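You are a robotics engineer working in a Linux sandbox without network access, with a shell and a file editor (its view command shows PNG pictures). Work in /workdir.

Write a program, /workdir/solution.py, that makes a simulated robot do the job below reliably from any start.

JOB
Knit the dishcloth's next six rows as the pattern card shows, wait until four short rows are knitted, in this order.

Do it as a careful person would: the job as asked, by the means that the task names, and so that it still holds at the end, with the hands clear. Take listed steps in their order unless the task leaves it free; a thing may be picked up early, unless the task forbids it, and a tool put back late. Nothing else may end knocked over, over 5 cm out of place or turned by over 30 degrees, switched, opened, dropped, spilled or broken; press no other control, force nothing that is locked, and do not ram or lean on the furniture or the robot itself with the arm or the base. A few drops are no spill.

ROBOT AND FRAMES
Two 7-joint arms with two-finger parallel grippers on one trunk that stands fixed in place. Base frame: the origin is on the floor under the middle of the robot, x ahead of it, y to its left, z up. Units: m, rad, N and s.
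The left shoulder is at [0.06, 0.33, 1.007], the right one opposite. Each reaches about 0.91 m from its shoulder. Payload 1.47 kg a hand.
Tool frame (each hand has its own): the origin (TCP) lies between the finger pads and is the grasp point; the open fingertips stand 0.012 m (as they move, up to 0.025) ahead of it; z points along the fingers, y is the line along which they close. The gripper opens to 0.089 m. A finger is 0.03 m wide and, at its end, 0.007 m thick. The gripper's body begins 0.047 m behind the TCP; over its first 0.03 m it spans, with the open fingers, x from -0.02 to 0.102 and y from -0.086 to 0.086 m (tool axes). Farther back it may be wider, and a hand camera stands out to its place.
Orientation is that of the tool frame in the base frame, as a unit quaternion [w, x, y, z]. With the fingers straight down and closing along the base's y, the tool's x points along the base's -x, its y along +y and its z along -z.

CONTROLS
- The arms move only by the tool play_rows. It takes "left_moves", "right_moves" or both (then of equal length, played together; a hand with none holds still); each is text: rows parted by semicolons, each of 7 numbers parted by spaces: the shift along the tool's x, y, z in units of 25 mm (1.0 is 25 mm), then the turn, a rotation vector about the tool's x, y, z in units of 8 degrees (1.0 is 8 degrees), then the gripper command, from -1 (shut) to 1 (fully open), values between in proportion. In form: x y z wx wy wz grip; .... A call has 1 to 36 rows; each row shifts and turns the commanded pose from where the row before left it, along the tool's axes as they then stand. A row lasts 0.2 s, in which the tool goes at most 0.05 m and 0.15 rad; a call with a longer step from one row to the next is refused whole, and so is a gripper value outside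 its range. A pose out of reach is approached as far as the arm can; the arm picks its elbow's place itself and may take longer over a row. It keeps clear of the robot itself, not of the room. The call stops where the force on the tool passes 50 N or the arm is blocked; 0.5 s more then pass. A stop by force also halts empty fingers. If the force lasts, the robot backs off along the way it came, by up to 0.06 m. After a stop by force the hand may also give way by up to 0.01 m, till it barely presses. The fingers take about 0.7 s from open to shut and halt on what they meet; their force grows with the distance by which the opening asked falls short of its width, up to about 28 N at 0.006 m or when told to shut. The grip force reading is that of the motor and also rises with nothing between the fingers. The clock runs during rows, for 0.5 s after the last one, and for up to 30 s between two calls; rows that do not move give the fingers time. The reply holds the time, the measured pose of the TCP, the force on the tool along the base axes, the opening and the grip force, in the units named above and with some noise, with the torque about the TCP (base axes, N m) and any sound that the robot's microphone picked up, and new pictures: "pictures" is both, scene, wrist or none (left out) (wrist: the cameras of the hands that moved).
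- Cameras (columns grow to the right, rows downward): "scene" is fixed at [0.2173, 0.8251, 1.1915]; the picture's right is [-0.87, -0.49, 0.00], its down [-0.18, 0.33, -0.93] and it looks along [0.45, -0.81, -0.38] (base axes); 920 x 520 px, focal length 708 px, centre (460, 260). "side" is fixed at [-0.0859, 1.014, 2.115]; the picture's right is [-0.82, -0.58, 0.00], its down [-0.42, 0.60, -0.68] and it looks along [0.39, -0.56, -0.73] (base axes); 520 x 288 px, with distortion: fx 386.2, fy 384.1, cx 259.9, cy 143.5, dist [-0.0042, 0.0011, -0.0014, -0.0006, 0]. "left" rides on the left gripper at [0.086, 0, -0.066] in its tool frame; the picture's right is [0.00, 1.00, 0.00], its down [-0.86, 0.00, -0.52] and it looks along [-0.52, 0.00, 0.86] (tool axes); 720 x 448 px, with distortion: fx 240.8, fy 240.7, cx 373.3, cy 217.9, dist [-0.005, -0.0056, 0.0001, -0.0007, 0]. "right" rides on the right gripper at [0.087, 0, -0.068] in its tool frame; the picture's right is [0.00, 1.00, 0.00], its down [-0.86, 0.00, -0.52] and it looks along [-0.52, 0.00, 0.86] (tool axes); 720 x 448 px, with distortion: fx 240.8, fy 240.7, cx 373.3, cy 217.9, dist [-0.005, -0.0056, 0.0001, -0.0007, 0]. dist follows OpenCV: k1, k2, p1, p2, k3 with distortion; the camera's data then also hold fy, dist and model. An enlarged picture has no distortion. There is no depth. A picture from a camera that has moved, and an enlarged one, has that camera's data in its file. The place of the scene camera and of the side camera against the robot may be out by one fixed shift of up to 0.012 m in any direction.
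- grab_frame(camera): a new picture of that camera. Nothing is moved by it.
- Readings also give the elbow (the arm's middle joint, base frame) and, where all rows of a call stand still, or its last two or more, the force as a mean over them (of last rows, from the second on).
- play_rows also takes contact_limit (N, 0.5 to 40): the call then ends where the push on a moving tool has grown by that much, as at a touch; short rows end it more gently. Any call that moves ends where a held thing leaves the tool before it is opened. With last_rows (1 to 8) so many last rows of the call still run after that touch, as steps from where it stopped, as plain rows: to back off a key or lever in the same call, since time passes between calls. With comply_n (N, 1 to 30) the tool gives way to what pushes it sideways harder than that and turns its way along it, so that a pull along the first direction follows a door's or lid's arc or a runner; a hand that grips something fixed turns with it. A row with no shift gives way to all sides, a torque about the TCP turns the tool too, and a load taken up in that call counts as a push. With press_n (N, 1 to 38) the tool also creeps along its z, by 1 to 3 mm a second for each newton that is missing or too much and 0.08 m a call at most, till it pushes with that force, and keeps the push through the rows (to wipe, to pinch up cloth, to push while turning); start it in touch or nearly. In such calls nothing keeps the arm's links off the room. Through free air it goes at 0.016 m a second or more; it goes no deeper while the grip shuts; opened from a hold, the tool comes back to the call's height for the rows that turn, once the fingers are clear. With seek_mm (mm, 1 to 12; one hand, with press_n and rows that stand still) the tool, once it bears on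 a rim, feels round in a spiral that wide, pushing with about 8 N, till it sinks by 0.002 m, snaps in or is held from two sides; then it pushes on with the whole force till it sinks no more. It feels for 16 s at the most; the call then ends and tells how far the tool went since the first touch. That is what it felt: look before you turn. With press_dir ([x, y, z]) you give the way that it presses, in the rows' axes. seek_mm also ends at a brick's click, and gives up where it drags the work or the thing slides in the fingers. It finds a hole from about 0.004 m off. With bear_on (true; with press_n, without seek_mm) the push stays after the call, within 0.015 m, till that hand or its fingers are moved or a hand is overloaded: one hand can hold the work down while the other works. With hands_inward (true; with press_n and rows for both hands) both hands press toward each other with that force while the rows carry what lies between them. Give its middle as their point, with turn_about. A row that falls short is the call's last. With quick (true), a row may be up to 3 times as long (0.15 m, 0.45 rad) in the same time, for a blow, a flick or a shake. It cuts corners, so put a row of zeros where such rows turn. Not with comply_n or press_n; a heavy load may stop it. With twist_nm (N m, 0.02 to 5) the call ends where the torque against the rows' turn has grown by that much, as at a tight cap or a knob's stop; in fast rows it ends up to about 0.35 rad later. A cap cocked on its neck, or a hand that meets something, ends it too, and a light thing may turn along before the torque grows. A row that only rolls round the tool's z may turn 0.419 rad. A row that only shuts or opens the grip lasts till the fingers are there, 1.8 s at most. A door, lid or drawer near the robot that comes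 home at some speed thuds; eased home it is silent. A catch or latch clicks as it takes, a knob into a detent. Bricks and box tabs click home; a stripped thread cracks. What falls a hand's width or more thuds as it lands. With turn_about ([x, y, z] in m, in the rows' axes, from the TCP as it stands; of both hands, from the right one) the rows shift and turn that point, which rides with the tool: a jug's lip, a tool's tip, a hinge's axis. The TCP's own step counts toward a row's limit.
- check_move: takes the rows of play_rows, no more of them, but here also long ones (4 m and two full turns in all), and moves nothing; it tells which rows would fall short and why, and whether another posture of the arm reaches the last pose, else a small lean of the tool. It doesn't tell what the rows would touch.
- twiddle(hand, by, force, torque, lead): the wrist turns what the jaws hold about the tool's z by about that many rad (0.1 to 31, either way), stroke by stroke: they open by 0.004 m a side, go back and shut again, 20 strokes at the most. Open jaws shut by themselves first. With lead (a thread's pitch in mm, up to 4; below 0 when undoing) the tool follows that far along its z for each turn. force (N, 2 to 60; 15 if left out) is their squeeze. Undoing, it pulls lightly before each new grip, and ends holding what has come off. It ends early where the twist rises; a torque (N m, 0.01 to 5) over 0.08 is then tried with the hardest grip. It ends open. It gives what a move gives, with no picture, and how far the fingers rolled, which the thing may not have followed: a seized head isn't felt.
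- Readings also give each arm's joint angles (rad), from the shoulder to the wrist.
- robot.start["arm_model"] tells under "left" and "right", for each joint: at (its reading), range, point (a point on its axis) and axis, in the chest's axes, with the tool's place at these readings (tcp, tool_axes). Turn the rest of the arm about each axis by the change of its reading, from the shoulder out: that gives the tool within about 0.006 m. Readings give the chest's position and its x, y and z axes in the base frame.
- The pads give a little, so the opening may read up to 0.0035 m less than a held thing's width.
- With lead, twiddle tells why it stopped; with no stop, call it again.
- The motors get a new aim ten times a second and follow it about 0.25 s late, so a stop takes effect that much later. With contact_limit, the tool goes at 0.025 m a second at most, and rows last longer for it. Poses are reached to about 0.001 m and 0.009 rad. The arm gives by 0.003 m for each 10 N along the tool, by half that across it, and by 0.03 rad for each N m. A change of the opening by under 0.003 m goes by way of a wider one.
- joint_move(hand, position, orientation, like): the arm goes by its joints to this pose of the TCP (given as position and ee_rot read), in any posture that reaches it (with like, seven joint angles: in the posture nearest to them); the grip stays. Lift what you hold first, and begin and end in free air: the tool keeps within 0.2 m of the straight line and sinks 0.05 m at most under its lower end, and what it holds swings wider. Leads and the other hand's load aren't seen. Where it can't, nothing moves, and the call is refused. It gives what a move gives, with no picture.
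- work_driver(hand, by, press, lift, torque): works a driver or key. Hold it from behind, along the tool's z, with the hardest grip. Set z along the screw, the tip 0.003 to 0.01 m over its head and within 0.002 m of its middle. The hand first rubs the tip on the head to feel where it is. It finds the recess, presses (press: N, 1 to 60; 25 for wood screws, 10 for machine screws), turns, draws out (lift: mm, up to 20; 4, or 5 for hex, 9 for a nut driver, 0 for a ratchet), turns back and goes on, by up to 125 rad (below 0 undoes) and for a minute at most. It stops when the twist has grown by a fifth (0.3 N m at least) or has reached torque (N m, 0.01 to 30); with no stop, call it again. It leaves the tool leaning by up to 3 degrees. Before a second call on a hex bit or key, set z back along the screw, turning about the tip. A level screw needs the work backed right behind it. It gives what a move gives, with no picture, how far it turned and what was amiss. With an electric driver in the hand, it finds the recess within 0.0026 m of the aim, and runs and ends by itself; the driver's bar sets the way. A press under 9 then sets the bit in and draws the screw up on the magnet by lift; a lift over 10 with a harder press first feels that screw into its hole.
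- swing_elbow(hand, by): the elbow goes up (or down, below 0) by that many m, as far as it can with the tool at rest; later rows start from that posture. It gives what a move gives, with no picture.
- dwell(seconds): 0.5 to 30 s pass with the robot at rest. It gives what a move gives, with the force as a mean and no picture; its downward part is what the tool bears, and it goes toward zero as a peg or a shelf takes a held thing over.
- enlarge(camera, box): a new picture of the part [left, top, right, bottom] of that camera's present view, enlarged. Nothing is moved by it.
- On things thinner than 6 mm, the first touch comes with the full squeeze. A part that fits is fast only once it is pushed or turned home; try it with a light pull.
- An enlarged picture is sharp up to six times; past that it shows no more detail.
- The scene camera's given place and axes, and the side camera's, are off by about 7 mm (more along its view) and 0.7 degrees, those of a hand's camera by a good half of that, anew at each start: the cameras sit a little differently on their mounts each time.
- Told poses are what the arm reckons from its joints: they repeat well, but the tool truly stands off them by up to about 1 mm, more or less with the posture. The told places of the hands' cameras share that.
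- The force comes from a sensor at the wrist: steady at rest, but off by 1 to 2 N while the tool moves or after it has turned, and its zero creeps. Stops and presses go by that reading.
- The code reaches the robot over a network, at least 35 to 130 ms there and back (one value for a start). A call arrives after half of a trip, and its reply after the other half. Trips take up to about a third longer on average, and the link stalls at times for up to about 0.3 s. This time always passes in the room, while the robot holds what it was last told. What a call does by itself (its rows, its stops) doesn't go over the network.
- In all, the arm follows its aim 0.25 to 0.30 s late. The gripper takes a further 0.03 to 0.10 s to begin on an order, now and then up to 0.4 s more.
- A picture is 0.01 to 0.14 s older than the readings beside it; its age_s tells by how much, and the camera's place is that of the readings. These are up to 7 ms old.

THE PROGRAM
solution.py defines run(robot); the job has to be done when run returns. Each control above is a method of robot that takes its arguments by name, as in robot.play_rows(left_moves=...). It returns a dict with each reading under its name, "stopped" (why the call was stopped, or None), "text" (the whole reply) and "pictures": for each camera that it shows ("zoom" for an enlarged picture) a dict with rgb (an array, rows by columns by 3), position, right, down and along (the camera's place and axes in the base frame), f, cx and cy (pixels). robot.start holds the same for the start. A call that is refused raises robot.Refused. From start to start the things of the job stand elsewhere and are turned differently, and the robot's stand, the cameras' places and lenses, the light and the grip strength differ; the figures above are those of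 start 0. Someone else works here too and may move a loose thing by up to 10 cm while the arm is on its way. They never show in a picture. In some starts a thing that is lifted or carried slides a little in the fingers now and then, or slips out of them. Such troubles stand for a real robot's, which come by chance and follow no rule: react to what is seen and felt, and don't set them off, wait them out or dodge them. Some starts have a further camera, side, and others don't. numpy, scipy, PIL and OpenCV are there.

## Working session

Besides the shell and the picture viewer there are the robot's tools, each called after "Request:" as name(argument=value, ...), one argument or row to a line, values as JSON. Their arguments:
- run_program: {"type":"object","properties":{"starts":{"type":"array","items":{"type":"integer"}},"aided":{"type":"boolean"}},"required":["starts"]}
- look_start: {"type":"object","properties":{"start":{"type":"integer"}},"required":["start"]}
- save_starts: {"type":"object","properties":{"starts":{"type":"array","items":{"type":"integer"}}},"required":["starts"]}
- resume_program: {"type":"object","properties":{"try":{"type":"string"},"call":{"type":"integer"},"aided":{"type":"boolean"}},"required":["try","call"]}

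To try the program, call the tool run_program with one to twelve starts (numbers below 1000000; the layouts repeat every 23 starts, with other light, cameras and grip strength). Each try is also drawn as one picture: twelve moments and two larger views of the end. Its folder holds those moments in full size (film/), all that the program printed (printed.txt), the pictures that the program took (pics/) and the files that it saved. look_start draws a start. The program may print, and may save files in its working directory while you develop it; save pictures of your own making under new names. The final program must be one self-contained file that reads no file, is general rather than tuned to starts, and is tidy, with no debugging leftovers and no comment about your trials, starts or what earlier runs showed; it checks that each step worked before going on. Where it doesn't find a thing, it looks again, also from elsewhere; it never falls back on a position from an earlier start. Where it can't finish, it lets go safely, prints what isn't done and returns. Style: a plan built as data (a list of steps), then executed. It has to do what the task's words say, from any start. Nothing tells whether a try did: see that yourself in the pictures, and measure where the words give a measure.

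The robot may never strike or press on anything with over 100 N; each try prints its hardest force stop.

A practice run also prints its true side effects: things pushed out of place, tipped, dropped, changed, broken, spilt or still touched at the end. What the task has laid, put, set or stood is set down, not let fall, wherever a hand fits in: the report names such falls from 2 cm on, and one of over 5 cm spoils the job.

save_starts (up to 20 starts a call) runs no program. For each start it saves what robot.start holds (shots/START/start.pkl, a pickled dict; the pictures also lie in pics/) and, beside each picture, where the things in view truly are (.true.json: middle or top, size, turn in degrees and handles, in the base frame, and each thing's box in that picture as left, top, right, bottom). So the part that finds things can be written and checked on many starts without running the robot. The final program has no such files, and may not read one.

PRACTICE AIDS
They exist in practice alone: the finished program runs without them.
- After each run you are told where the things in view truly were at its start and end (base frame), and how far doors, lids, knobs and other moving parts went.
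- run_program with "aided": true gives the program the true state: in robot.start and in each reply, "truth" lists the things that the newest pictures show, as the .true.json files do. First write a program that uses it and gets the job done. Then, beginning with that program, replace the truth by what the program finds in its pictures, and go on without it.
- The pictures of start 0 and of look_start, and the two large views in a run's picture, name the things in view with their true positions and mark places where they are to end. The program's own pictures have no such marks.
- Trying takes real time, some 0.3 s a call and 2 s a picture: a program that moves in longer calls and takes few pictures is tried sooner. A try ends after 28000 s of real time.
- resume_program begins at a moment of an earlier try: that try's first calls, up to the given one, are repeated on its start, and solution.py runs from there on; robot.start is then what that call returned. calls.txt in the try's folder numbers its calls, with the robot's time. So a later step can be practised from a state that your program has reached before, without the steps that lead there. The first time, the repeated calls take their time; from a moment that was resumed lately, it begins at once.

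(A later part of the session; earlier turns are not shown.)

View /workdir/pics/end038.png

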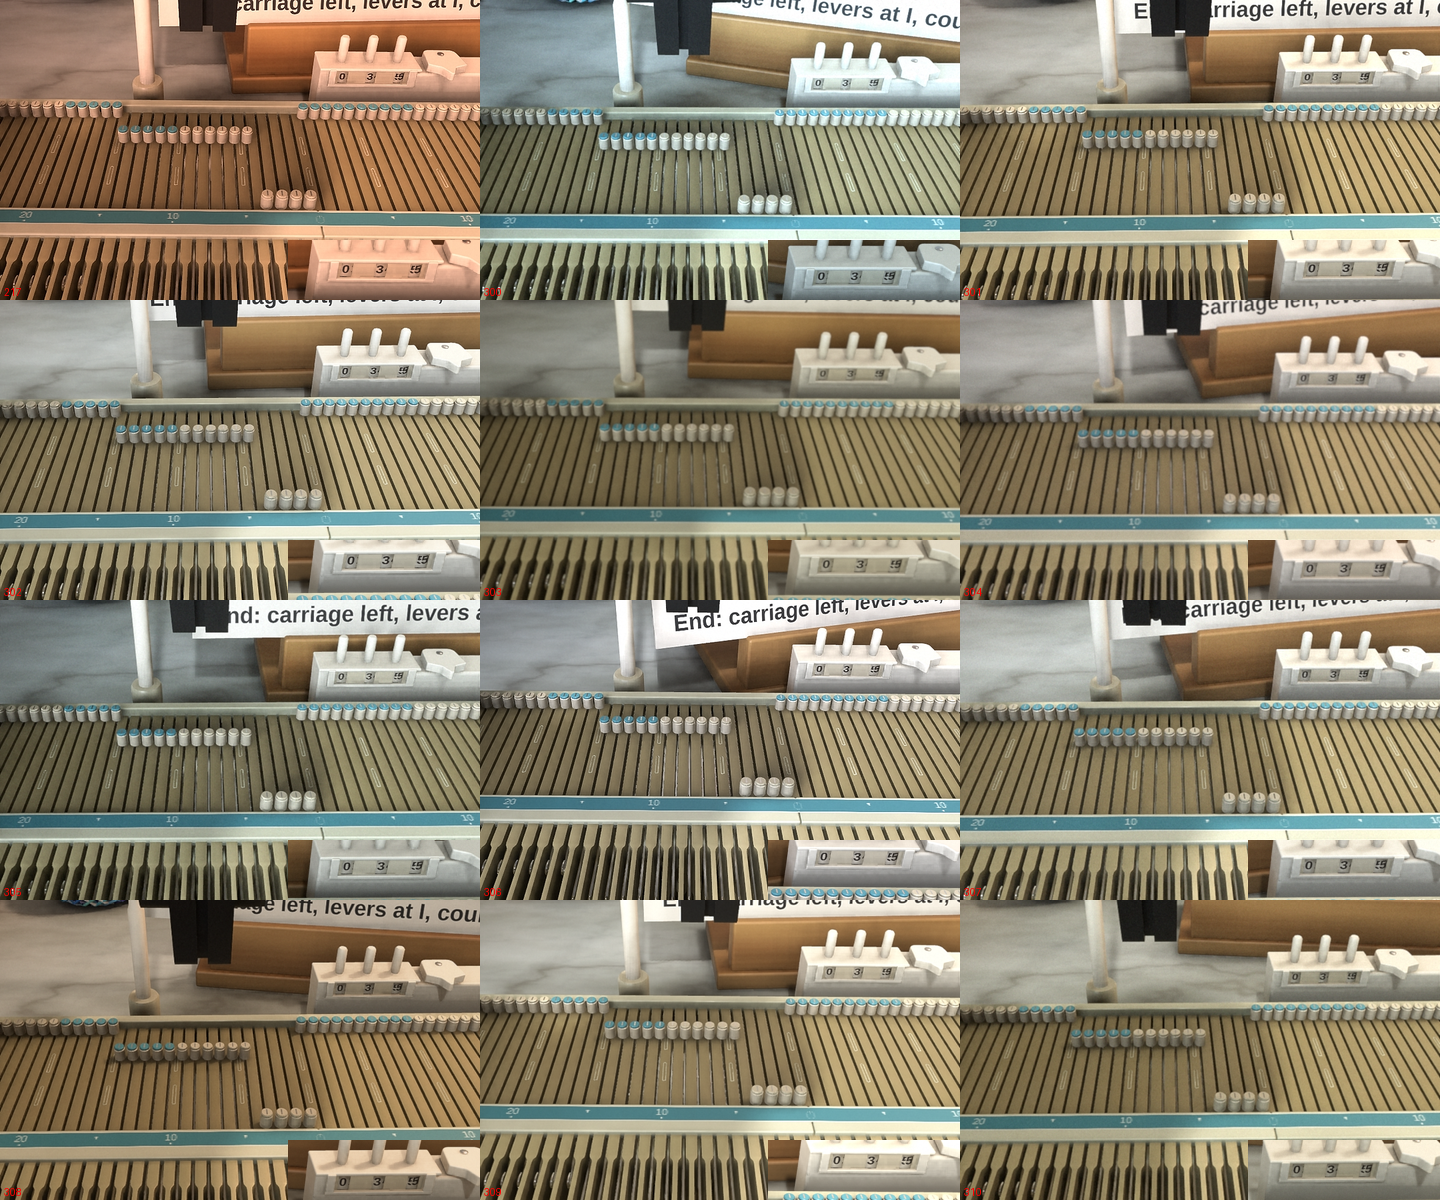

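View /workdir/pics/end038_car.png

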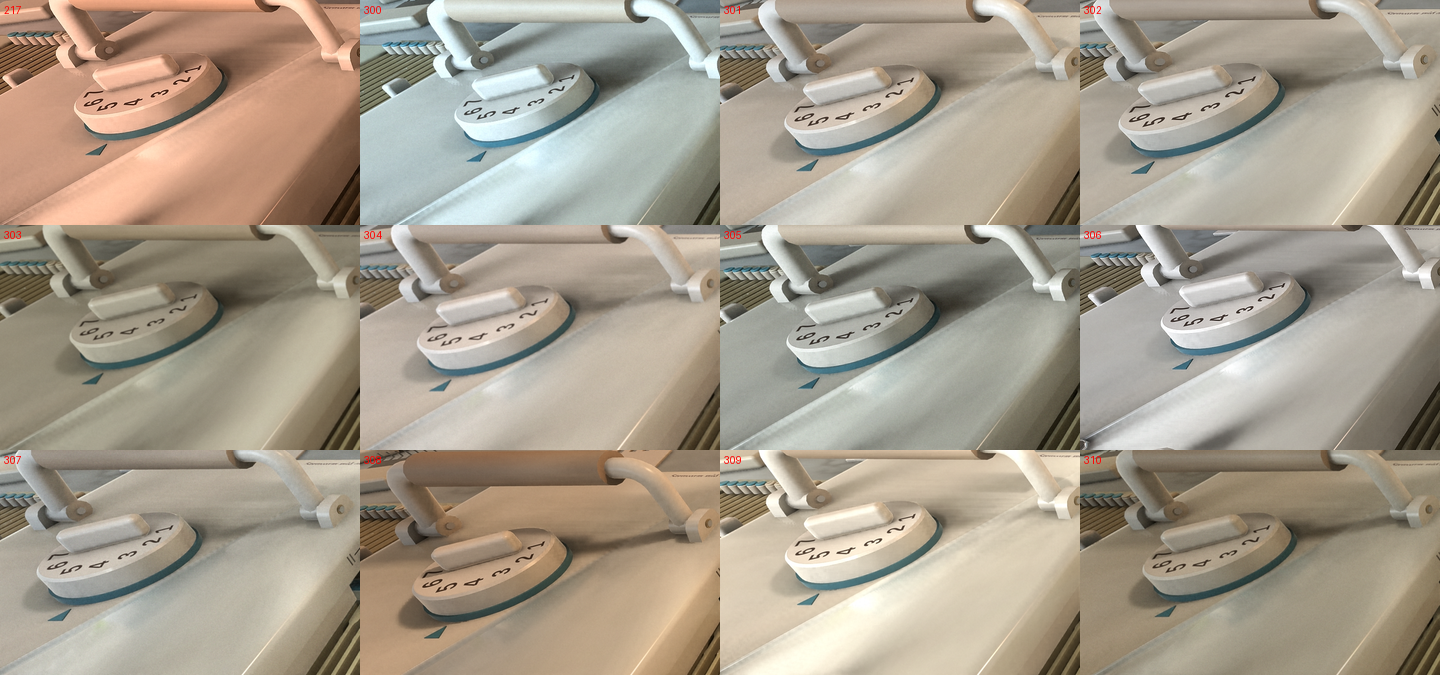

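Request:
run_program(
  starts=[311,312,313,314,315,316,317,318,319,320,321,322],
)

```text
start 311: the program ran to its end; ended at 299 s after 146 calls; force stops 0; side effects: none; picture: runs/039_start311/film.png
truly, at the start (base frame, m): knitting machine middle [0.625, -0.1, 0.736], turned -90.0 degrees; stitch dial middle [0.601, 0.176, 0.834], turned to 120.0 degrees (shut 0.0, open 240.0); carriage handle middle [0.637, 0.176, 0.861], turned to 0.0 degrees (shut 0.0, open 80.0); carriage middle [0.594, 0.176, 0.813], slid to -0.276 (shut -0.44, open 0.44); fourteenth left needle middle [0.586, -0.012, 0.795], slid to 0.0695 (shut 0.0, open 0.07); right hold lever middle [0.637, 0.097, 0.805], slid to 0.0 (shut 0.0, open 0.013); thirteenth left needle middle [0.586, -0.019, 0.795], slid to 0.0695 (shut 0.0, open 0.07); twelfth left needle middle [0.586, -0.025, 0.795], slid to 0.0695 (shut 0.0, open 0.07); eleventh left needle middle [0.586, -0.032, 0.795], slid to 0.0695 (shut 0.0, open 0.07); tenth left needle middle [0.586, -0.038, 0.795], slid to 0.0695 (shut 0.0, open 0.07); right slip lever middle [0.663, 0.077, 0.816], slid to 0.0 (shut 0.0, open 0.013); ninth left needle middle [0.586, -0.045, 0.795], slid to 0.0695 (shut 0.0, open 0.07); eighth left needle middle [0.586, -0.051, 0.795], slid to 0.0695 (shut 0.0, open 0.07); seventh left needle middle [0.586, -0.058, 0.795], slid to 0.0695 (shut 0.0, open 0.07); twenty-seventh left needle middle [0.656, 0.072, 0.795], slid to 0.0 (shut 0.0, open 0.07); twenty-sixth left needle middle [0.656, 0.066, 0.795], slid to 0.0 (shut 0.0, open 0.07)
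truly, at the end (base frame, m): knitting machine middle [0.625, -0.1, 0.736], turned -90.0 degrees; stitch dial middle [0.601, 0.177, 0.834], turned to 120.0 degrees (shut 0.0, open 240.0); carriage middle [0.594, 0.177, 0.813], slid to -0.2768 (shut -0.44, open 0.44); carriage handle middle [0.637, 0.177, 0.861], turned to 0.0 degrees (shut 0.0, open 80.0); left hold lever middle [0.637, 0.255, 0.805], slid to 0.0 (shut 0.0, open 0.013); left slip lever middle [0.663, 0.275, 0.816], slid to 0.0 (shut 0.0, open 0.013); fifty-fourth right needle middle [0.655, -0.448, 0.795], slid to 0.0 (shut 0.0, open 0.07); fifty-fifth right needle middle [0.655, -0.454, 0.795], slid to 0.0 (shut 0.0, open 0.07); fifty-third right needle middle [0.655, -0.441, 0.795], slid to 0.0 (shut 0.0, open 0.07); fifty-sixth right needle middle [0.655, -0.461, 0.795], slid to 0.0 (shut 0.0, open 0.07); fifty-second right needle middle [0.655, -0.435, 0.795], slid to 0.0 (shut 0.0, open 0.07); fifty-seventh right needle middle [0.655, -0.467, 0.795], slid to 0.0 (shut 0.0, open 0.07); fifty-first right needle middle [0.655, -0.428, 0.795], slid to 0.0 (shut 0.0, open 0.07); fifty-eighth right needle middle [0.655, -0.474, 0.795], slid to 0.0 (shut 0.0, open 0.07); fiftieth right needle middle [0.655, -0.422, 0.795], slid to 0.0 (shut 0.0, open 0.07); fifty-ninth right needle middle [0.655, -0.48, 0.795], slid to 0.0 (shut 0.0, open 0.07)
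truly, parts that move: stitch dial turns from 0 (shut) to 240 (open) degrees: 120 at the start, 120 to 120 on the way, 120 at the end; carriage handle turns from 0 (shut) to 80 (open) degrees: 0 at the start, 0 to 0 on the way, 0 at the end; carriage slides from -440 (shut) to 440 (open) mm: -276 at the start, -277.6 to 228.9 on the way, -276.8 at the end; fourteenth left needle slides from 0 (shut) to 70 (open) mm: 69.5 at the start, 22.2 to 69.5 on the way, 22.3 at the end; right hold lever slides from 0 (shut) to 13 (open) mm: 0 at the start, 0 to 13 on the way, -0 at the end; thirteenth left needle slides from 0 (shut) to 70 (open) mm: 69.5 at the start, 22.3 to 69.5 on the way, 22.4 at the end; twelfth left needle slides from 0 (shut) to 70 (open) mm: 69.5 at the start, 22.3 to 69.5 on the way, 22.4 at the end; eleventh left needle slides from 0 (shut) to 70 (open) mm: 69.5 at the start, 22.3 to 69.5 on the way, 22.4 at the end
Rows 30 to 35 are knitted.

start 312: the program ran to its end; ended at 294 s after 147 calls; force stops 0; side effects: none; picture: runs/039_start312/film.png
truly, at the start (base frame, m): knitting machine middle [0.675, -0.05, 0.736], turned -90.0 degrees; thirty-ninth right needle middle [0.705, -0.3, 0.795], slid to 0.0 (shut 0.0, open 0.07); fortieth right needle middle [0.705, -0.307, 0.795], slid to 0.0 (shut 0.0, open 0.07); thirty-eighth right needle middle [0.705, -0.294, 0.795], slid to 0.0 (shut 0.0, open 0.07); forty-first right needle middle [0.705, -0.313, 0.795], slid to 0.0 (shut 0.0, open 0.07); thirty-seventh right needle middle [0.706, -0.287, 0.795], slid to 0.0 (shut 0.0, open 0.07); forty-second right needle middle [0.705, -0.32, 0.795], slid to 0.0 (shut 0.0, open 0.07); thirty-sixth right needle middle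 [0.706, -0.281, 0.795], slid to 0.0 (shut 0.0, open 0.07); forty-third right needle middle [0.705, -0.326, 0.795], slid to 0.0 (shut 0.0, open 0.07); thirty-fifth right needle middle [0.706, -0.274, 0.795], slid to 0.0 (shut 0.0, open 0.07); forty-fourth right needle middle [0.705, -0.333, 0.795], slid to 0.0 (shut 0.0, open 0.07); thirty-fourth right needle middle [0.706, -0.268, 0.795], slid to 0.0 (shut 0.0, open 0.07); forty-fifth right needle middle [0.705, -0.339, 0.795], slid to 0.0 (shut 0.0, open 0.07); thirty-third right needle middle [0.706, -0.261, 0.795], slid to 0.0 (shut 0.0, open 0.07); forty-sixth right needle middle [0.705, -0.346, 0.795], slid to 0.0 (shut 0.0, open 0.07); thirty-second right needle middle [0.706, -0.255, 0.795], slid to 0.0 (shut 0.0, open 0.07)
truly, at the end (base frame, m): knitting machine middle [0.675, -0.05, 0.736], turned -90.0 degrees; stitch dial middle [0.651, 0.228, 0.834], turned to 120.0 degrees (shut 0.0, open 240.0); carriage middle [0.644, 0.228, 0.813], slid to -0.2781 (shut -0.44, open 0.44); carriage handle middle [0.687, 0.228, 0.861], turned to 0.0 degrees (shut 0.0, open 80.0); left hold lever middle [0.687, 0.307, 0.805], slid to 0.0 (shut 0.0, open 0.013); left slip lever middle [0.713, 0.327, 0.816], slid to 0.0 (shut 0.0, open 0.013); fifty-fourth right needle middle [0.705, -0.398, 0.795], slid to 0.0 (shut 0.0, open 0.07); fifty-fifth right needle middle [0.705, -0.404, 0.795], slid to 0.0 (shut 0.0, open 0.07); fifty-third right needle middle [0.705, -0.391, 0.795], slid to 0.0 (shut 0.0, open 0.07); fifty-sixth right needle middle [0.705, -0.411, 0.795], slid to 0.0 (shut 0.0, open 0.07); fifty-second right needle middle [0.705, -0.385, 0.795], slid to 0.0 (shut 0.0, open 0.07); sixty-first left needle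 middle [0.706, 0.343, 0.795], slid to 0.0 (shut 0.0, open 0.07); sixtieth left needle middle [0.706, 0.337, 0.795], slid to 0.0 (shut 0.0, open 0.07); fifty-seventh right needle middle [0.705, -0.417, 0.795], slid to 0.0 (shut 0.0, open 0.07); sixty-second left needle middle [0.706, 0.35, 0.795], slid to 0.0 (shut 0.0, open 0.07); fifty-ninth left needle middle [0.706, 0.33, 0.795], slid to 0.0 (shut 0.0, open 0.07)
truly, parts that move: thirty-ninth right needle slides from 0 (shut) to 70 (open) mm: 0 at the start, 0 to 0 on the way, 0 at the end; fortieth right needle slides from 0 (shut) to 70 (open) mm: 0 at the start, 0 to 0 on the way, 0 at the end; thirty-eighth right needle slides from 0 (shut) to 70 (open) mm: 0 at the start, 0 to 0 on the way, 0 at the end; forty-first right needle slides from 0 (shut) to 70 (open) mm: 0 at the start, 0 to 0 on the way, 0 at the end; thirty-seventh right needle slides from 0 (shut) to 70 (open) mm: 0 at the start, 0 to 0 on the way, 0 at the end; forty-second right needle slides from 0 (shut) to 70 (open) mm: 0 at the start, 0 to 0 on the way, 0 at the end; thirty-sixth right needle slides from 0 (shut) to 70 (open) mm: 0 at the start, 0 to 0 on the way, 0 at the end; forty-third right needle slides from 0 (shut) to 70 (open) mm: 0 at the start, 0 to 0 on the way, 0 at the end
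Rows 30 to 35 are knitted.

start 313: the program ran to its end; ended at 296 s after 147 calls; force stops 0; side effects: none; picture: runs/039_start313/film.png
truly, at the start (base frame, m): knitting machine middle [0.675, 0.05, 0.736], turned -90.0 degrees; twenty-seventh right needle middle [0.706, -0.122, 0.795], slid to 0.0 (shut 0.0, open 0.07); twenty-eighth right needle middle [0.706, -0.129, 0.795], slid to 0.0 (shut 0.0, open 0.07); twenty-ninth right needle middle [0.706, -0.135, 0.795], slid to 0.0 (shut 0.0, open 0.07); twenty-fifth right needle middle [0.706, -0.109, 0.795], slid to 0.0 (shut 0.0, open 0.07); thirtieth right needle middle [0.706, -0.142, 0.795], slid to 0.0 (shut 0.0, open 0.07); first left needle middle [0.636, 0.053, 0.795], slid to 0.0695 (shut 0.0, open 0.07); twenty-fourth right needle middle [0.706, -0.103, 0.795], slid to 0.0 (shut 0.0, open 0.07); thirty-first right needle middle [0.706, -0.148, 0.795], slid to 0.0 (shut 0.0, open 0.07); twenty-third right needle middle [0.706, -0.096, 0.795], slid to 0.0 (shut 0.0, open 0.07); thirty-second right needle middle [0.706, -0.155, 0.795], slid to 0.0 (shut 0.0, open 0.07); twenty-second right needle middle [0.706, -0.09, 0.795], slid to 0.0 (shut 0.0, open 0.07); thirty-third right needle middle [0.706, -0.161, 0.795], slid to 0.0 (shut 0.0, open 0.07); twenty-first right needle middle [0.706, -0.083, 0.795], slid to 0.0 (shut 0.0, open 0.07); thirty-fourth right needle middle [0.706, -0.168, 0.795], slid to 0.0 (shut 0.0, open 0.07); fourteenth left needle middle [0.636, 0.138, 0.795], slid to 0.0695 (shut 0.0, open 0.07)
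truly, at the end (base frame, m): knitting machine middle [0.675, 0.05, 0.736], turned -90.0 degrees; stitch dial middle [0.651, 0.328, 0.834], turned to 120.0 degrees (shut 0.0, open 240.0); carriage middle [0.644, 0.328, 0.813], slid to -0.278 (shut -0.44, open 0.44); carriage handle middle [0.687, 0.328, 0.861], turned to 0.0 degrees (shut 0.0, open 80.0); left hold lever middle [0.687, 0.407, 0.805], slid to 0.0 (shut 0.0, open 0.013); left slip lever middle [0.713, 0.427, 0.816], slid to 0.0 (shut 0.0, open 0.013); sixty-first left needle middle [0.706, 0.443, 0.795], slid to 0.0 (shut 0.0, open 0.07); sixtieth left needle middle [0.706, 0.437, 0.795], slid to 0.0 (shut 0.0, open 0.07); sixty-second left needle middle [0.706, 0.45, 0.795], slid to 0.0 (shut 0.0, open 0.07); fifty-ninth left needle middle [0.706, 0.43, 0.795], slid to 0.0 (shut 0.0, open 0.07); sixty-third left needle middle [0.706, 0.456, 0.795], slid to 0.0 (shut 0.0, open 0.07); fifty-eighth left needle middle [0.706, 0.424, 0.795], slid to 0.0 (shut 0.0, open 0.07); sixty-fourth left needle middle [0.706, 0.463, 0.795], slid to 0.0 (shut 0.0, open 0.07); fifty-fourth right needle middle [0.706, -0.298, 0.795], slid to 0.0 (shut 0.0, open 0.07); fifty-fifth right needle middle [0.706, -0.304, 0.795], slid to 0.0 (shut 0.0, open 0.07); fifty-third right needle middle [0.706, -0.291, 0.795], slid to 0.0 (shut 0.0, open 0.07)
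truly, parts that move: twenty-seventh right needle slides from 0 (shut) to 70 (open) mm: 0 at the start, 0 to 0 on the way, 0 at the end; twenty-eighth right needle slides from 0 (shut) to 70 (open) mm: 0 at the start, 0 to 0 on the way, 0 at the end; twenty-ninth right needle slides from 0 (shut) to 70 (open) mm: 0 at the start, 0 to 0 on the way, 0 at the end; twenty-fifth right needle slides from 0 (shut) to 70 (open) mm: 0 at the start, 0 to 0 on the way, 0 at the end; thirtieth right needle slides from 0 (shut) to 70 (open) mm: 0 at the start, 0 to 0 on the way, 0 at the end; first left needle slides from 0 (shut) to 70 (open) mm: 69.5 at the start, 22.3 to 69.5 on the way, 69.5 at the end; twenty-fourth right needle slides from 0 (shut) to 70 (open) mm: 0 at the start, 0 to 0 on the way, 0 at the end; thirty-first right needle slides from 0 (shut) to 70 (open) mm: 0 at the start, 0 to 0 on the way, 0 at the end
Rows 30 to 35 are knitted.

start 314: the program ran to its end; ended at 295 s after 146 calls; force stops 0; side effects: none; picture: runs/039_start314/film.png
truly, at the start (base frame, m): knitting machine middle [0.575, -0.05, 0.736], turned -90.0 degrees; twenty-eighth right needle middle [0.606, -0.229, 0.795], slid to 0.0 (shut 0.0, open 0.07); twenty-seventh right needle middle [0.606, -0.222, 0.795], slid to 0.0 (shut 0.0, open 0.07); twenty-ninth right needle middle [0.606, -0.235, 0.795], slid to 0.0 (shut 0.0, open 0.07); twenty-sixth right needle middle [0.606, -0.216, 0.795], slid to 0.0 (shut 0.0, open 0.07); thirtieth right needle middle [0.606, -0.242, 0.795], slid to 0.0 (shut 0.0, open 0.07); twenty-fifth right needle middle [0.606, -0.209, 0.795], slid to 0.0 (shut 0.0, open 0.07); thirty-first right needle middle [0.606,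 -0.248, 0.795], slid to 0.0 (shut 0.0, open 0.07); twenty-fourth right needle middle [0.606, -0.203, 0.795], slid to 0.0 (shut 0.0, open 0.07); thirty-second right needle middle [0.606, -0.255, 0.795], slid to 0.0 (shut 0.0, open 0.07); twenty-third right needle middle [0.606, -0.196, 0.795], slid to 0.0 (shut 0.0, open 0.07); thirty-third right needle middle [0.606, -0.261, 0.795], slid to 0.0 (shut 0.0, open 0.07); twenty-second right needle middle [0.606, -0.19, 0.795], slid to 0.0 (shut 0.0, open 0.07); thirty-fourth right needle middle [0.606, -0.268, 0.795], slid to 0.0 (shut 0.0, open 0.07); twenty-first right needle middle [0.606, -0.183, 0.795], slid to 0.0 (shut 0.0, open 0.07); thirty-fifth right needle middle [0.606, -0.274, 0.795], slid to 0.0 (shut 0.0, open 0.07)
truly, at the end (base frame, m): knitting machine middle [0.575, -0.05, 0.736], turned -90.0 degrees; stitch dial middle [0.551, 0.228, 0.834], turned to 120.0 degrees (shut 0.0, open 240.0); carriage middle [0.544, 0.228, 0.813], slid to -0.2784 (shut -0.44, open 0.44); carriage handle middle [0.587, 0.228, 0.861], turned to 0.0 degrees (shut 0.0, open 80.0); left hold lever middle [0.587, 0.307, 0.805], slid to 0.0 (shut 0.0, open 0.013); left slip lever middle [0.613, 0.327, 0.816], slid to 0.0 (shut 0.0, open 0.013); fifty-fourth right needle middle [0.605, -0.398, 0.795], slid to 0.0 (shut 0.0, open 0.07); fifty-fifth right needle middle [0.605, -0.404, 0.795], slid to 0.0 (shut 0.0, open 0.07); fifty-third right needle middle [0.605, -0.391, 0.795], slid to 0.0 (shut 0.0, open 0.07); fifty-sixth right needle middle [0.605, -0.411, 0.795], slid to 0.0 (shut 0.0, open 0.07); fifty-second right needle middle [0.605, -0.385, 0.795], slid to 0.0 (shut 0.0, open 0.07); fifty-seventh right needle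 middle [0.605, -0.417, 0.795], slid to 0.0 (shut 0.0, open 0.07); fifty-first right needle middle [0.605, -0.378, 0.795], slid to 0.0 (shut 0.0, open 0.07); fifty-eighth right needle middle [0.605, -0.424, 0.795], slid to 0.0 (shut 0.0, open 0.07); fiftieth right needle middle [0.605, -0.372, 0.795], slid to 0.0 (shut 0.0, open 0.07); fifty-ninth right needle middle [0.605, -0.43, 0.795], slid to 0.0 (shut 0.0, open 0.07)
truly, parts that move: twenty-eighth right needle slides from 0 (shut) to 70 (open) mm: 0 at the start, 0 to 0 on the way, 0 at the end; twenty-seventh right needle slides from 0 (shut) to 70 (open) mm: 0 at the start, 0 to 0 on the way, 0 at the end; twenty-ninth right needle slides from 0 (shut) to 70 (open) mm: 0 at the start, 0 to 0 on the way, 0 at the end; twenty-sixth right needle slides from 0 (shut) to 70 (open) mm: 0 at the start, 0 to 0 on the way, 0 at the end; thirtieth right needle slides from 0 (shut) to 70 (open) mm: 0 at the start, 0 to 0 on the way, 0 at the end; twenty-fifth right needle slides from 0 (shut) to 70 (open) mm: 0 at the start, 0 to 0 on the way, 0 at the end; thirty-first right needle slides from 0 (shut) to 70 (open) mm: 0 at the start, 0 to 0 on the way, 0 at the end; twenty-fourth right needle slides from 0 (shut) to 70 (open) mm: 0 at the start, 0 to 0 on the way, 0 at the end
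Rows 30 to 35 are knitted.

start 315: the program ran to its end; ended at 294 s after 146 calls; force stops 0; side effects: none; picture: runs/039_start315/film.png
truly, at the start (base frame, m): knitting machine middle [0.575, 0.05, 0.736], turned -90.0 degrees; carriage handle middle [0.587, 0.326, 0.861], turned to 0.0 degrees (shut 0.0, open 80.0); stitch dial middle [0.551, 0.326, 0.834], turned to 120.0 degrees (shut 0.0, open 240.0); carriage middle [0.544, 0.326, 0.813], slid to -0.276 (shut -0.44, open 0.44); right hold lever middle [0.587, 0.247, 0.805], slid to 0.0 (shut 0.0, open 0.013); right slip lever middle [0.613, 0.227, 0.816], slid to 0.0 (shut 0.0, open 0.013); fourteenth left needle middle [0.536, 0.138, 0.795], slid to 0.0695 (shut 0.0, open 0.07); thirteenth left needle middle [0.536, 0.131, 0.795], slid to 0.0695 (shut 0.0, open 0.07); twelfth left needle middle [0.536, 0.125, 0.795], slid to 0.0695 (shut 0.0, open 0.07); twenty-sixth right needle middle [0.606, -0.116, 0.795], slid to 0.0 (shut 0.0, open 0.07); twenty-seventh right needle middle [0.606, -0.122, 0.795], slid to 0.0 (shut 0.0, open 0.07); twenty-fifth right needle middle [0.606, -0.109, 0.795], slid to 0.0 (shut 0.0, open 0.07); twenty-eighth right needle middle [0.606, -0.129, 0.795], slid to 0.0 (shut 0.0, open 0.07); eleventh left needle middle [0.536, 0.118, 0.795], slid to 0.0695 (shut 0.0, open 0.07); twenty-fourth right needle middle [0.606, -0.103, 0.795], slid to 0.0 (shut 0.0, open 0.07); twenty-ninth right needle middle [0.606, -0.135, 0.795], slid to 0.0 (shut 0.0, open 0.07)
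truly, at the end (base frame, m): knitting machine middle [0.575, 0.05, 0.736], turned -90.0 degrees; stitch dial middle [0.551, 0.325, 0.834], turned to 120.0 degrees (shut 0.0, open 240.0); carriage middle [0.544, 0.325, 0.813], slid to -0.2748 (shut -0.44, open 0.44); carriage handle middle [0.587, 0.325, 0.861], turned to 0.0 degrees (shut 0.0, open 80.0); left hold lever middle [0.587, 0.403, 0.805], slid to 0.0 (shut 0.0, open 0.013); left slip lever middle [0.613, 0.423, 0.816], slid to 0.0 (shut 0.0, open 0.013); fifty-fourth right needle middle [0.605, -0.298, 0.795], slid to 0.0 (shut 0.0, open 0.07); fifty-fifth right needle middle [0.605, -0.304, 0.795], slid to 0.0 (shut 0.0, open 0.07); fifty-third right needle middle [0.605, -0.291, 0.795], slid to 0.0 (shut 0.0, open 0.07); fifty-sixth right needle middle [0.605, -0.311, 0.795], slid to 0.0 (shut 0.0, open 0.07); fifty-second right needle middle [0.606, -0.285, 0.795], slid to 0.0 (shut 0.0, open 0.07); fifty-seventh right needle middle [0.605, -0.317, 0.795], slid to 0.0 (shut 0.0, open 0.07); fifty-first right needle middle [0.606, -0.278, 0.795], slid to 0.0 (shut 0.0, open 0.07); fifty-eighth right needle middle [0.605, -0.324, 0.795], slid to 0.0 (shut 0.0, open 0.07); fiftieth right needle middle [0.606, -0.272, 0.795], slid to 0.0 (shut 0.0, open 0.07); fifty-ninth right needle middle [0.605, -0.33, 0.795], slid to 0.0 (shut 0.0, open 0.07)
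truly, parts that move: carriage handle turns from 0 (shut) to 80 (open) degrees: 0 at the start, 0 to 0 on the way, 0 at the end; stitch dial turns from 0 (shut) to 240 (open) degrees: 120 at the start, 120 to 120 on the way, 120 at the end; carriage slides from -440 (shut) to 440 (open) mm: -276 at the start, -276 to 229.7 on the way, -274.8 at the end; right hold lever slides from 0 (shut) to 13 (open) mm: 0 at the start, 0 to 13 on the way, -0 at the end; right slip lever slides from 0 (shut) to 13 (open) mm: 0 at the start, 0 to 0 on the way, 0 at the end; fourteenth left needle slides from 0 (shut) to 70 (open) mm: 69.5 at the start, 22.3 to 69.5 on the way, 22.3 at the end; thirteenth left needle slides from 0 (shut) to 70 (open) mm: 69.5 at the start, 22.3 to 69.5 on the way, 22.3 at the end; twelfth left needle slides from 0 (shut) to 70 (open) mm: 69.5 at the start, 22.3 to 69.5 on the way, 22.3 at the end
Rows 30 to 35 are knitted.

start 316: the program ran to its end; ended at 308 s after 147 calls; force stops 0; side effects: none; picture: runs/039_start316/film.png
truly, at the start (base frame, m): knitting machine middle [0.625, 0.0, 0.736], turned -90.0 degrees; thirty-fourth right needle middle [0.656, -0.218, 0.795], slid to 0.0 (shut 0.0, open 0.07); thirty-fifth right needle middle [0.656, -0.224, 0.795], slid to 0.0 (shut 0.0, open 0.07); thirty-third right needle middle [0.656, -0.211, 0.795], slid to 0.0 (shut 0.0, open 0.07); thirty-sixth right needle middle [0.656, -0.231, 0.795], slid to 0.0 (shut 0.0, open 0.07); thirty-second right needle middle [0.656, -0.205, 0.795], slid to 0.0 (shut 0.0, open 0.07); thirty-seventh right needle middle [0.656, -0.237, 0.795], slid to 0.0 (shut 0.0, open 0.07); thirty-first right needle middle [0.656,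 -0.198, 0.795], slid to 0.0 (shut 0.0, open 0.07); thirty-eighth right needle middle [0.656, -0.244, 0.795], slid to 0.0 (shut 0.0, open 0.07); thirtieth right needle middle [0.656, -0.192, 0.795], slid to 0.0 (shut 0.0, open 0.07); thirty-ninth right needle middle [0.656, -0.25, 0.795], slid to 0.0 (shut 0.0, open 0.07); twenty-ninth right needle middle [0.656, -0.185, 0.795], slid to 0.0 (shut 0.0, open 0.07); fortieth right needle middle [0.656, -0.257, 0.795], slid to 0.0 (shut 0.0, open 0.07); twenty-eighth right needle middle [0.656, -0.179, 0.795], slid to 0.0 (shut 0.0, open 0.07); forty-first right needle middle [0.656, -0.263, 0.795], slid to 0.0 (shut 0.0, open 0.07); twenty-seventh right needle middle [0.656, -0.172, 0.795], slid to 0.0 (shut 0.0, open 0.07)
truly, at the end (base frame, m): knitting machine middle [0.625, 0.0, 0.736], turned -90.0 degrees; stitch dial middle [0.601, 0.278, 0.834], turned to 120.0 degrees (shut 0.0, open 240.0); carriage middle [0.594, 0.278, 0.813], slid to -0.278 (shut -0.44, open 0.44); carriage handle middle [0.637, 0.278, 0.861], turned to 0.0 degrees (shut 0.0, open 80.0); left hold lever middle [0.637, 0.356, 0.805], slid to 0.0 (shut 0.0, open 0.013); left slip lever middle [0.663, 0.376, 0.816], slid to 0.0 (shut 0.0, open 0.013); fifty-fourth right needle middle [0.655, -0.348, 0.795], slid to 0.0 (shut 0.0, open 0.07); fifty-fifth right needle middle [0.655, -0.354, 0.795], slid to 0.0 (shut 0.0, open 0.07); fifty-third right needle middle [0.655, -0.341, 0.795], slid to 0.0 (shut 0.0, open 0.07); fifty-sixth right needle middle [0.655, -0.361, 0.795], slid to 0.0 (shut 0.0, open 0.07); fifty-second right needle middle [0.655, -0.335, 0.795], slid to 0.0 (shut 0.0, open 0.07); fifty-seventh right needle middle [0.655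, -0.367, 0.795], slid to 0.0 (shut 0.0, open 0.07); fifty-first right needle middle [0.655, -0.328, 0.795], slid to 0.0 (shut 0.0, open 0.07); fifty-eighth right needle middle [0.655, -0.374, 0.795], slid to 0.0 (shut 0.0, open 0.07); fiftieth right needle middle [0.655, -0.322, 0.795], slid to 0.0 (shut 0.0, open 0.07); sixty-first left needle middle [0.656, 0.393, 0.795], slid to 0.0 (shut 0.0, open 0.07)
truly, parts that move: thirty-fourth right needle slides from 0 (shut) to 70 (open) mm: 0 at the start, 0 to 0 on the way, 0 at the end; thirty-fifth right needle slides from 0 (shut) to 70 (open) mm: 0 at the start, 0 to 0 on the way, 0 at the end; thirty-third right needle slides from 0 (shut) to 70 (open) mm: 0 at the start, 0 to 0 on the way, 0 at the end; thirty-sixth right needle slides from 0 (shut) to 70 (open) mm: 0 at the start, 0 to 0 on the way, 0 at the end; thirty-second right needle slides from 0 (shut) to 70 (open) mm: 0 at the start, 0 to 0 on the way, 0 at the end; thirty-seventh right needle slides from 0 (shut) to 70 (open) mm: 0 at the start, 0 to 0 on the way, 0 at the end; thirty-first right needle slides from 0 (shut) to 70 (open) mm: 0 at the start, 0 to 0 on the way, 0 at the end; thirty-eighth right needle slides from 0 (shut) to 70 (open) mm: 0 at the start, 0 to 0 on the way, 0 at the end
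Rows 30 to 35 are knitted.

start 317: the program ran to its end; ended at 299 s after 147 calls; force stops 0; side effects: none; picture: runs/039_start317/film.png
truly, at the start (base frame, m): knitting machine middle [0.675, -0.05, 0.736], turned -90.0 degrees; stitch dial middle [0.651, 0.226, 0.834], turned to 120.0 degrees (shut 0.0, open 240.0); carriage handle middle [0.687, 0.226, 0.861], turned to 0.0 degrees (shut 0.0, open 80.0); carriage middle [0.644, 0.226, 0.813], slid to -0.276 (shut -0.44, open 0.44); forty-third right needle middle [0.705, -0.326, 0.795], slid to 0.0 (shut 0.0, open 0.07); forty-fourth right needle middle [0.705, -0.333, 0.795], slid to 0.0 (shut 0.0, open 0.07); forty-second right needle middle [0.705, -0.32, 0.795], slid to 0.0 (shut 0.0, open 0.07); forty-fifth right needle middle [0.705, -0.339, 0.795], slid to 0.0 (shut 0.0, open 0.07); forty-first right needle middle [0.705, -0.313, 0.795], slid to 0.0 (shut 0.0, open 0.07); forty-sixth right needle middle [0.705, -0.346, 0.795], slid to 0.0 (shut 0.0, open 0.07); fortieth right needle middle [0.705, -0.307, 0.795], slid to 0.0 (shut 0.0, open 0.07); forty-seventh right needle middle [0.705, -0.352, 0.795], slid to 0.0 (shut 0.0, open 0.07); thirty-ninth right needle middle [0.705, -0.3, 0.795], slid to 0.0 (shut 0.0, open 0.07); forty-eighth right needle middle [0.705, -0.359, 0.795], slid to 0.0 (shut 0.0, open 0.07); thirty-eighth right needle middle [0.705, -0.294, 0.795], slid to 0.0 (shut 0.0, open 0.07); forty-ninth right needle middle [0.705, -0.365, 0.795], slid to 0.0 (shut 0.0, open 0.07)
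truly, at the end (base frame, m): knitting machine middle [0.675, -0.05, 0.736], turned -90.0 degrees; stitch dial middle [0.651, 0.225, 0.834], turned to 120.0 degrees (shut 0.0, open 240.0); carriage middle [0.644, 0.225, 0.813], slid to -0.2753 (shut -0.44, open 0.44); carriage handle middle [0.687, 0.225, 0.861], turned to 0.0 degrees (shut 0.0, open 80.0); left hold lever middle [0.687, 0.304, 0.805], slid to 0.0 (shut 0.0, open 0.013); fifty-fifth right needle middle [0.705, -0.404, 0.795], slid to 0.0 (shut 0.0, open 0.07); fifty-fourth right needle middle [0.705, -0.398, 0.795], slid to 0.0 (shut 0.0, open 0.07); fifty-sixth right needle middle [0.705, -0.411, 0.795], slid to 0.0 (shut 0.0, open 0.07); fifty-third right needle middle [0.705, -0.391, 0.795], slid to 0.0 (shut 0.0, open 0.07); fifty-seventh right needle middle [0.705, -0.417, 0.795], slid to 0.0 (shut 0.0, open 0.07); fifty-second right needle middle [0.705, -0.385, 0.795], slid to 0.0 (shut 0.0, open 0.07); fifty-eighth right needle middle [0.705, -0.424, 0.795], slid to 0.0 (shut 0.0, open 0.07); fifty-first right needle middle [0.705, -0.378, 0.795], slid to 0.0 (shut 0.0, open 0.07); fifty-ninth right needle middle [0.705, -0.43, 0.795], slid to 0.0 (shut 0.0, open 0.07); fiftieth right needle middle [0.705, -0.372, 0.795], slid to 0.0 (shut 0.0, open 0.07); sixtieth right needle middle [0.705, -0.437, 0.795], slid to 0.0 (shut 0.0, open 0.07)
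truly, parts that move: stitch dial turns from 0 (shut) to 240 (open) degrees: 120 at the start, 120 to 120 on the way, 120 at the end; carriage handle turns from 0 (shut) to 80 (open) degrees: 0 at the start, 0 to 0 on the way, 0 at the end; carriage slides from -440 (shut) to 440 (open) mm: -276 at the start, -276.1 to 230.7 on the way, -275.3 at the end; forty-third right needle slides from 0 (shut) to 70 (open) mm: 0 at the start, 0 to 0 on the way, 0 at the end; forty-fourth right needle slides from 0 (shut) to 70 (open) mm: 0 at the start, 0 to 0 on the way, 0 at the end; forty-second right needle slides from 0 (shut) to 70 (open) mm: 0 at the start, 0 to 0 on the way, 0 at the end; forty-fifth right needle slides from 0 (shut) to 70 (open) mm: 0 at the start, 0 to 0 on the way, 0 at the end; forty-first right needle slides from 0 (shut) to 70 (open) mm: 0 at the start, 0 to 0 on the way, 0 at the end
Rows 30 to 35 are knitted.

start 318: the program ran to its end; ended at 302 s after 147 calls; force stops 0; side effects: none; picture: runs/039_start318/film.png
truly, at the start (base frame, m): knitting machine middle [0.675, 0.0, 0.736], turned -90.0 degrees; fourteenth left needle middle [0.636, 0.088, 0.795], slid to 0.0695 (shut 0.0, open 0.07); thirteenth left needle middle [0.636, 0.081, 0.795], slid to 0.0695 (shut 0.0, open 0.07); twelfth left needle middle [0.636, 0.075, 0.795], slid to 0.0695 (shut 0.0, open 0.07); eleventh left needle middle [0.636, 0.068, 0.795], slid to 0.0695 (shut 0.0, open 0.07); tenth left needle middle [0.636, 0.062, 0.795], slid to 0.0695 (shut 0.0, open 0.07); ninth left needle middle [0.636, 0.055, 0.795], slid to 0.0695 (shut 0.0, open 0.07); stitch dial middle [0.651, 0.276, 0.834], turned to 120.0 degrees (shut 0.0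, open 240.0); eighth left needle middle [0.636, 0.049, 0.795], slid to 0.0695 (shut 0.0, open 0.07); seventh left needle middle [0.636, 0.042, 0.795], slid to 0.0695 (shut 0.0, open 0.07); sixth left needle middle [0.636, 0.036, 0.795], slid to 0.0695 (shut 0.0, open 0.07); fifth left needle middle [0.636, 0.029, 0.795], slid to 0.0695 (shut 0.0, open 0.07); carriage middle [0.644, 0.276, 0.813], slid to -0.276 (shut -0.44, open 0.44); fourth left needle middle [0.636, 0.023, 0.795], slid to 0.0695 (shut 0.0, open 0.07); third left needle middle [0.636, 0.016, 0.795], slid to 0.0695 (shut 0.0, open 0.07); carriage handle middle [0.687, 0.276, 0.861], turned to 0.0 degrees (shut 0.0, open 80.0)
truly, at the end (base frame, m): knitting machine middle [0.675, 0.0, 0.736], turned -90.0 degrees; stitch dial middle [0.651, 0.278, 0.834], turned to 120.0 degrees (shut 0.0, open 240.0); carriage middle [0.644, 0.278, 0.813], slid to -0.2784 (shut -0.44, open 0.44); carriage handle middle [0.687, 0.278, 0.861], turned to 0.0 degrees (shut 0.0, open 80.0); left hold lever middle [0.687, 0.357, 0.805], slid to 0.0 (shut 0.0, open 0.013); fifty-fourth right needle middle [0.705, -0.348, 0.795], slid to 0.0 (shut 0.0, open 0.07); fifty-fifth right needle middle [0.705, -0.354, 0.795], slid to 0.0 (shut 0.0, open 0.07); fifty-third right needle middle [0.705, -0.341, 0.795], slid to 0.0 (shut 0.0, open 0.07); fifty-sixth right needle middle [0.705, -0.361, 0.795], slid to 0.0 (shut 0.0, open 0.07); fifty-second right needle middle [0.705, -0.335, 0.795], slid to 0.0 (shut 0.0, open 0.07); fifty-seventh right needle middle [0.705, -0.367, 0.795], slid to 0.0 (shut 0.0, open 0.07); fifty-first right needle middle [0.705, -0.328, 0.795], slid to 0.0 (shut 0.0, open 0.07); fifty-eighth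 right needle middle [0.705, -0.374, 0.795], slid to 0.0 (shut 0.0, open 0.07); fiftieth right needle middle [0.705, -0.322, 0.795], slid to 0.0 (shut 0.0, open 0.07); fifty-ninth right needle middle [0.705, -0.38, 0.795], slid to 0.0 (shut 0.0, open 0.07); forty-ninth right needle middle [0.705, -0.315, 0.795], slid to 0.0 (shut 0.0, open 0.07)
truly, parts that move: fourteenth left needle slides from 0 (shut) to 70 (open) mm: 69.5 at the start, 22.3 to 69.5 on the way, 22.4 at the end; thirteenth left needle slides from 0 (shut) to 70 (open) mm: 69.5 at the start, 22.3 to 69.5 on the way, 22.3 at the end; twelfth left needle slides from 0 (shut) to 70 (open) mm: 69.5 at the start, 22.3 to 69.5 on the way, 22.4 at the end; eleventh left needle slides from 0 (shut) to 70 (open) mm: 69.5 at the start, 22.3 to 69.5 on the way, 22.4 at the end; tenth left needle slides from 0 (shut) to 70 (open) mm: 69.5 at the start, 22.3 to 69.5 on the way, 22.4 at the end; ninth left needle slides from 0 (shut) to 70 (open) mm: 69.5 at the start, 22.3 to 69.5 on the way, 22.3 at the end; stitch dial turns from 0 (shut) to 240 (open) degrees: 120 at the start, 120 to 120 on the way, 120 at the end; eighth left needle slides from 0 (shut) to 70 (open) mm: 69.5 at the start, 22.3 to 69.5 on the way, 22.3 at the end
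Rows 30 to 35 are knitted.

start 319: the program ran to its end; ended at 291 s after 147 calls; force stops 0; side effects: none; picture: runs/039_start319/film.png
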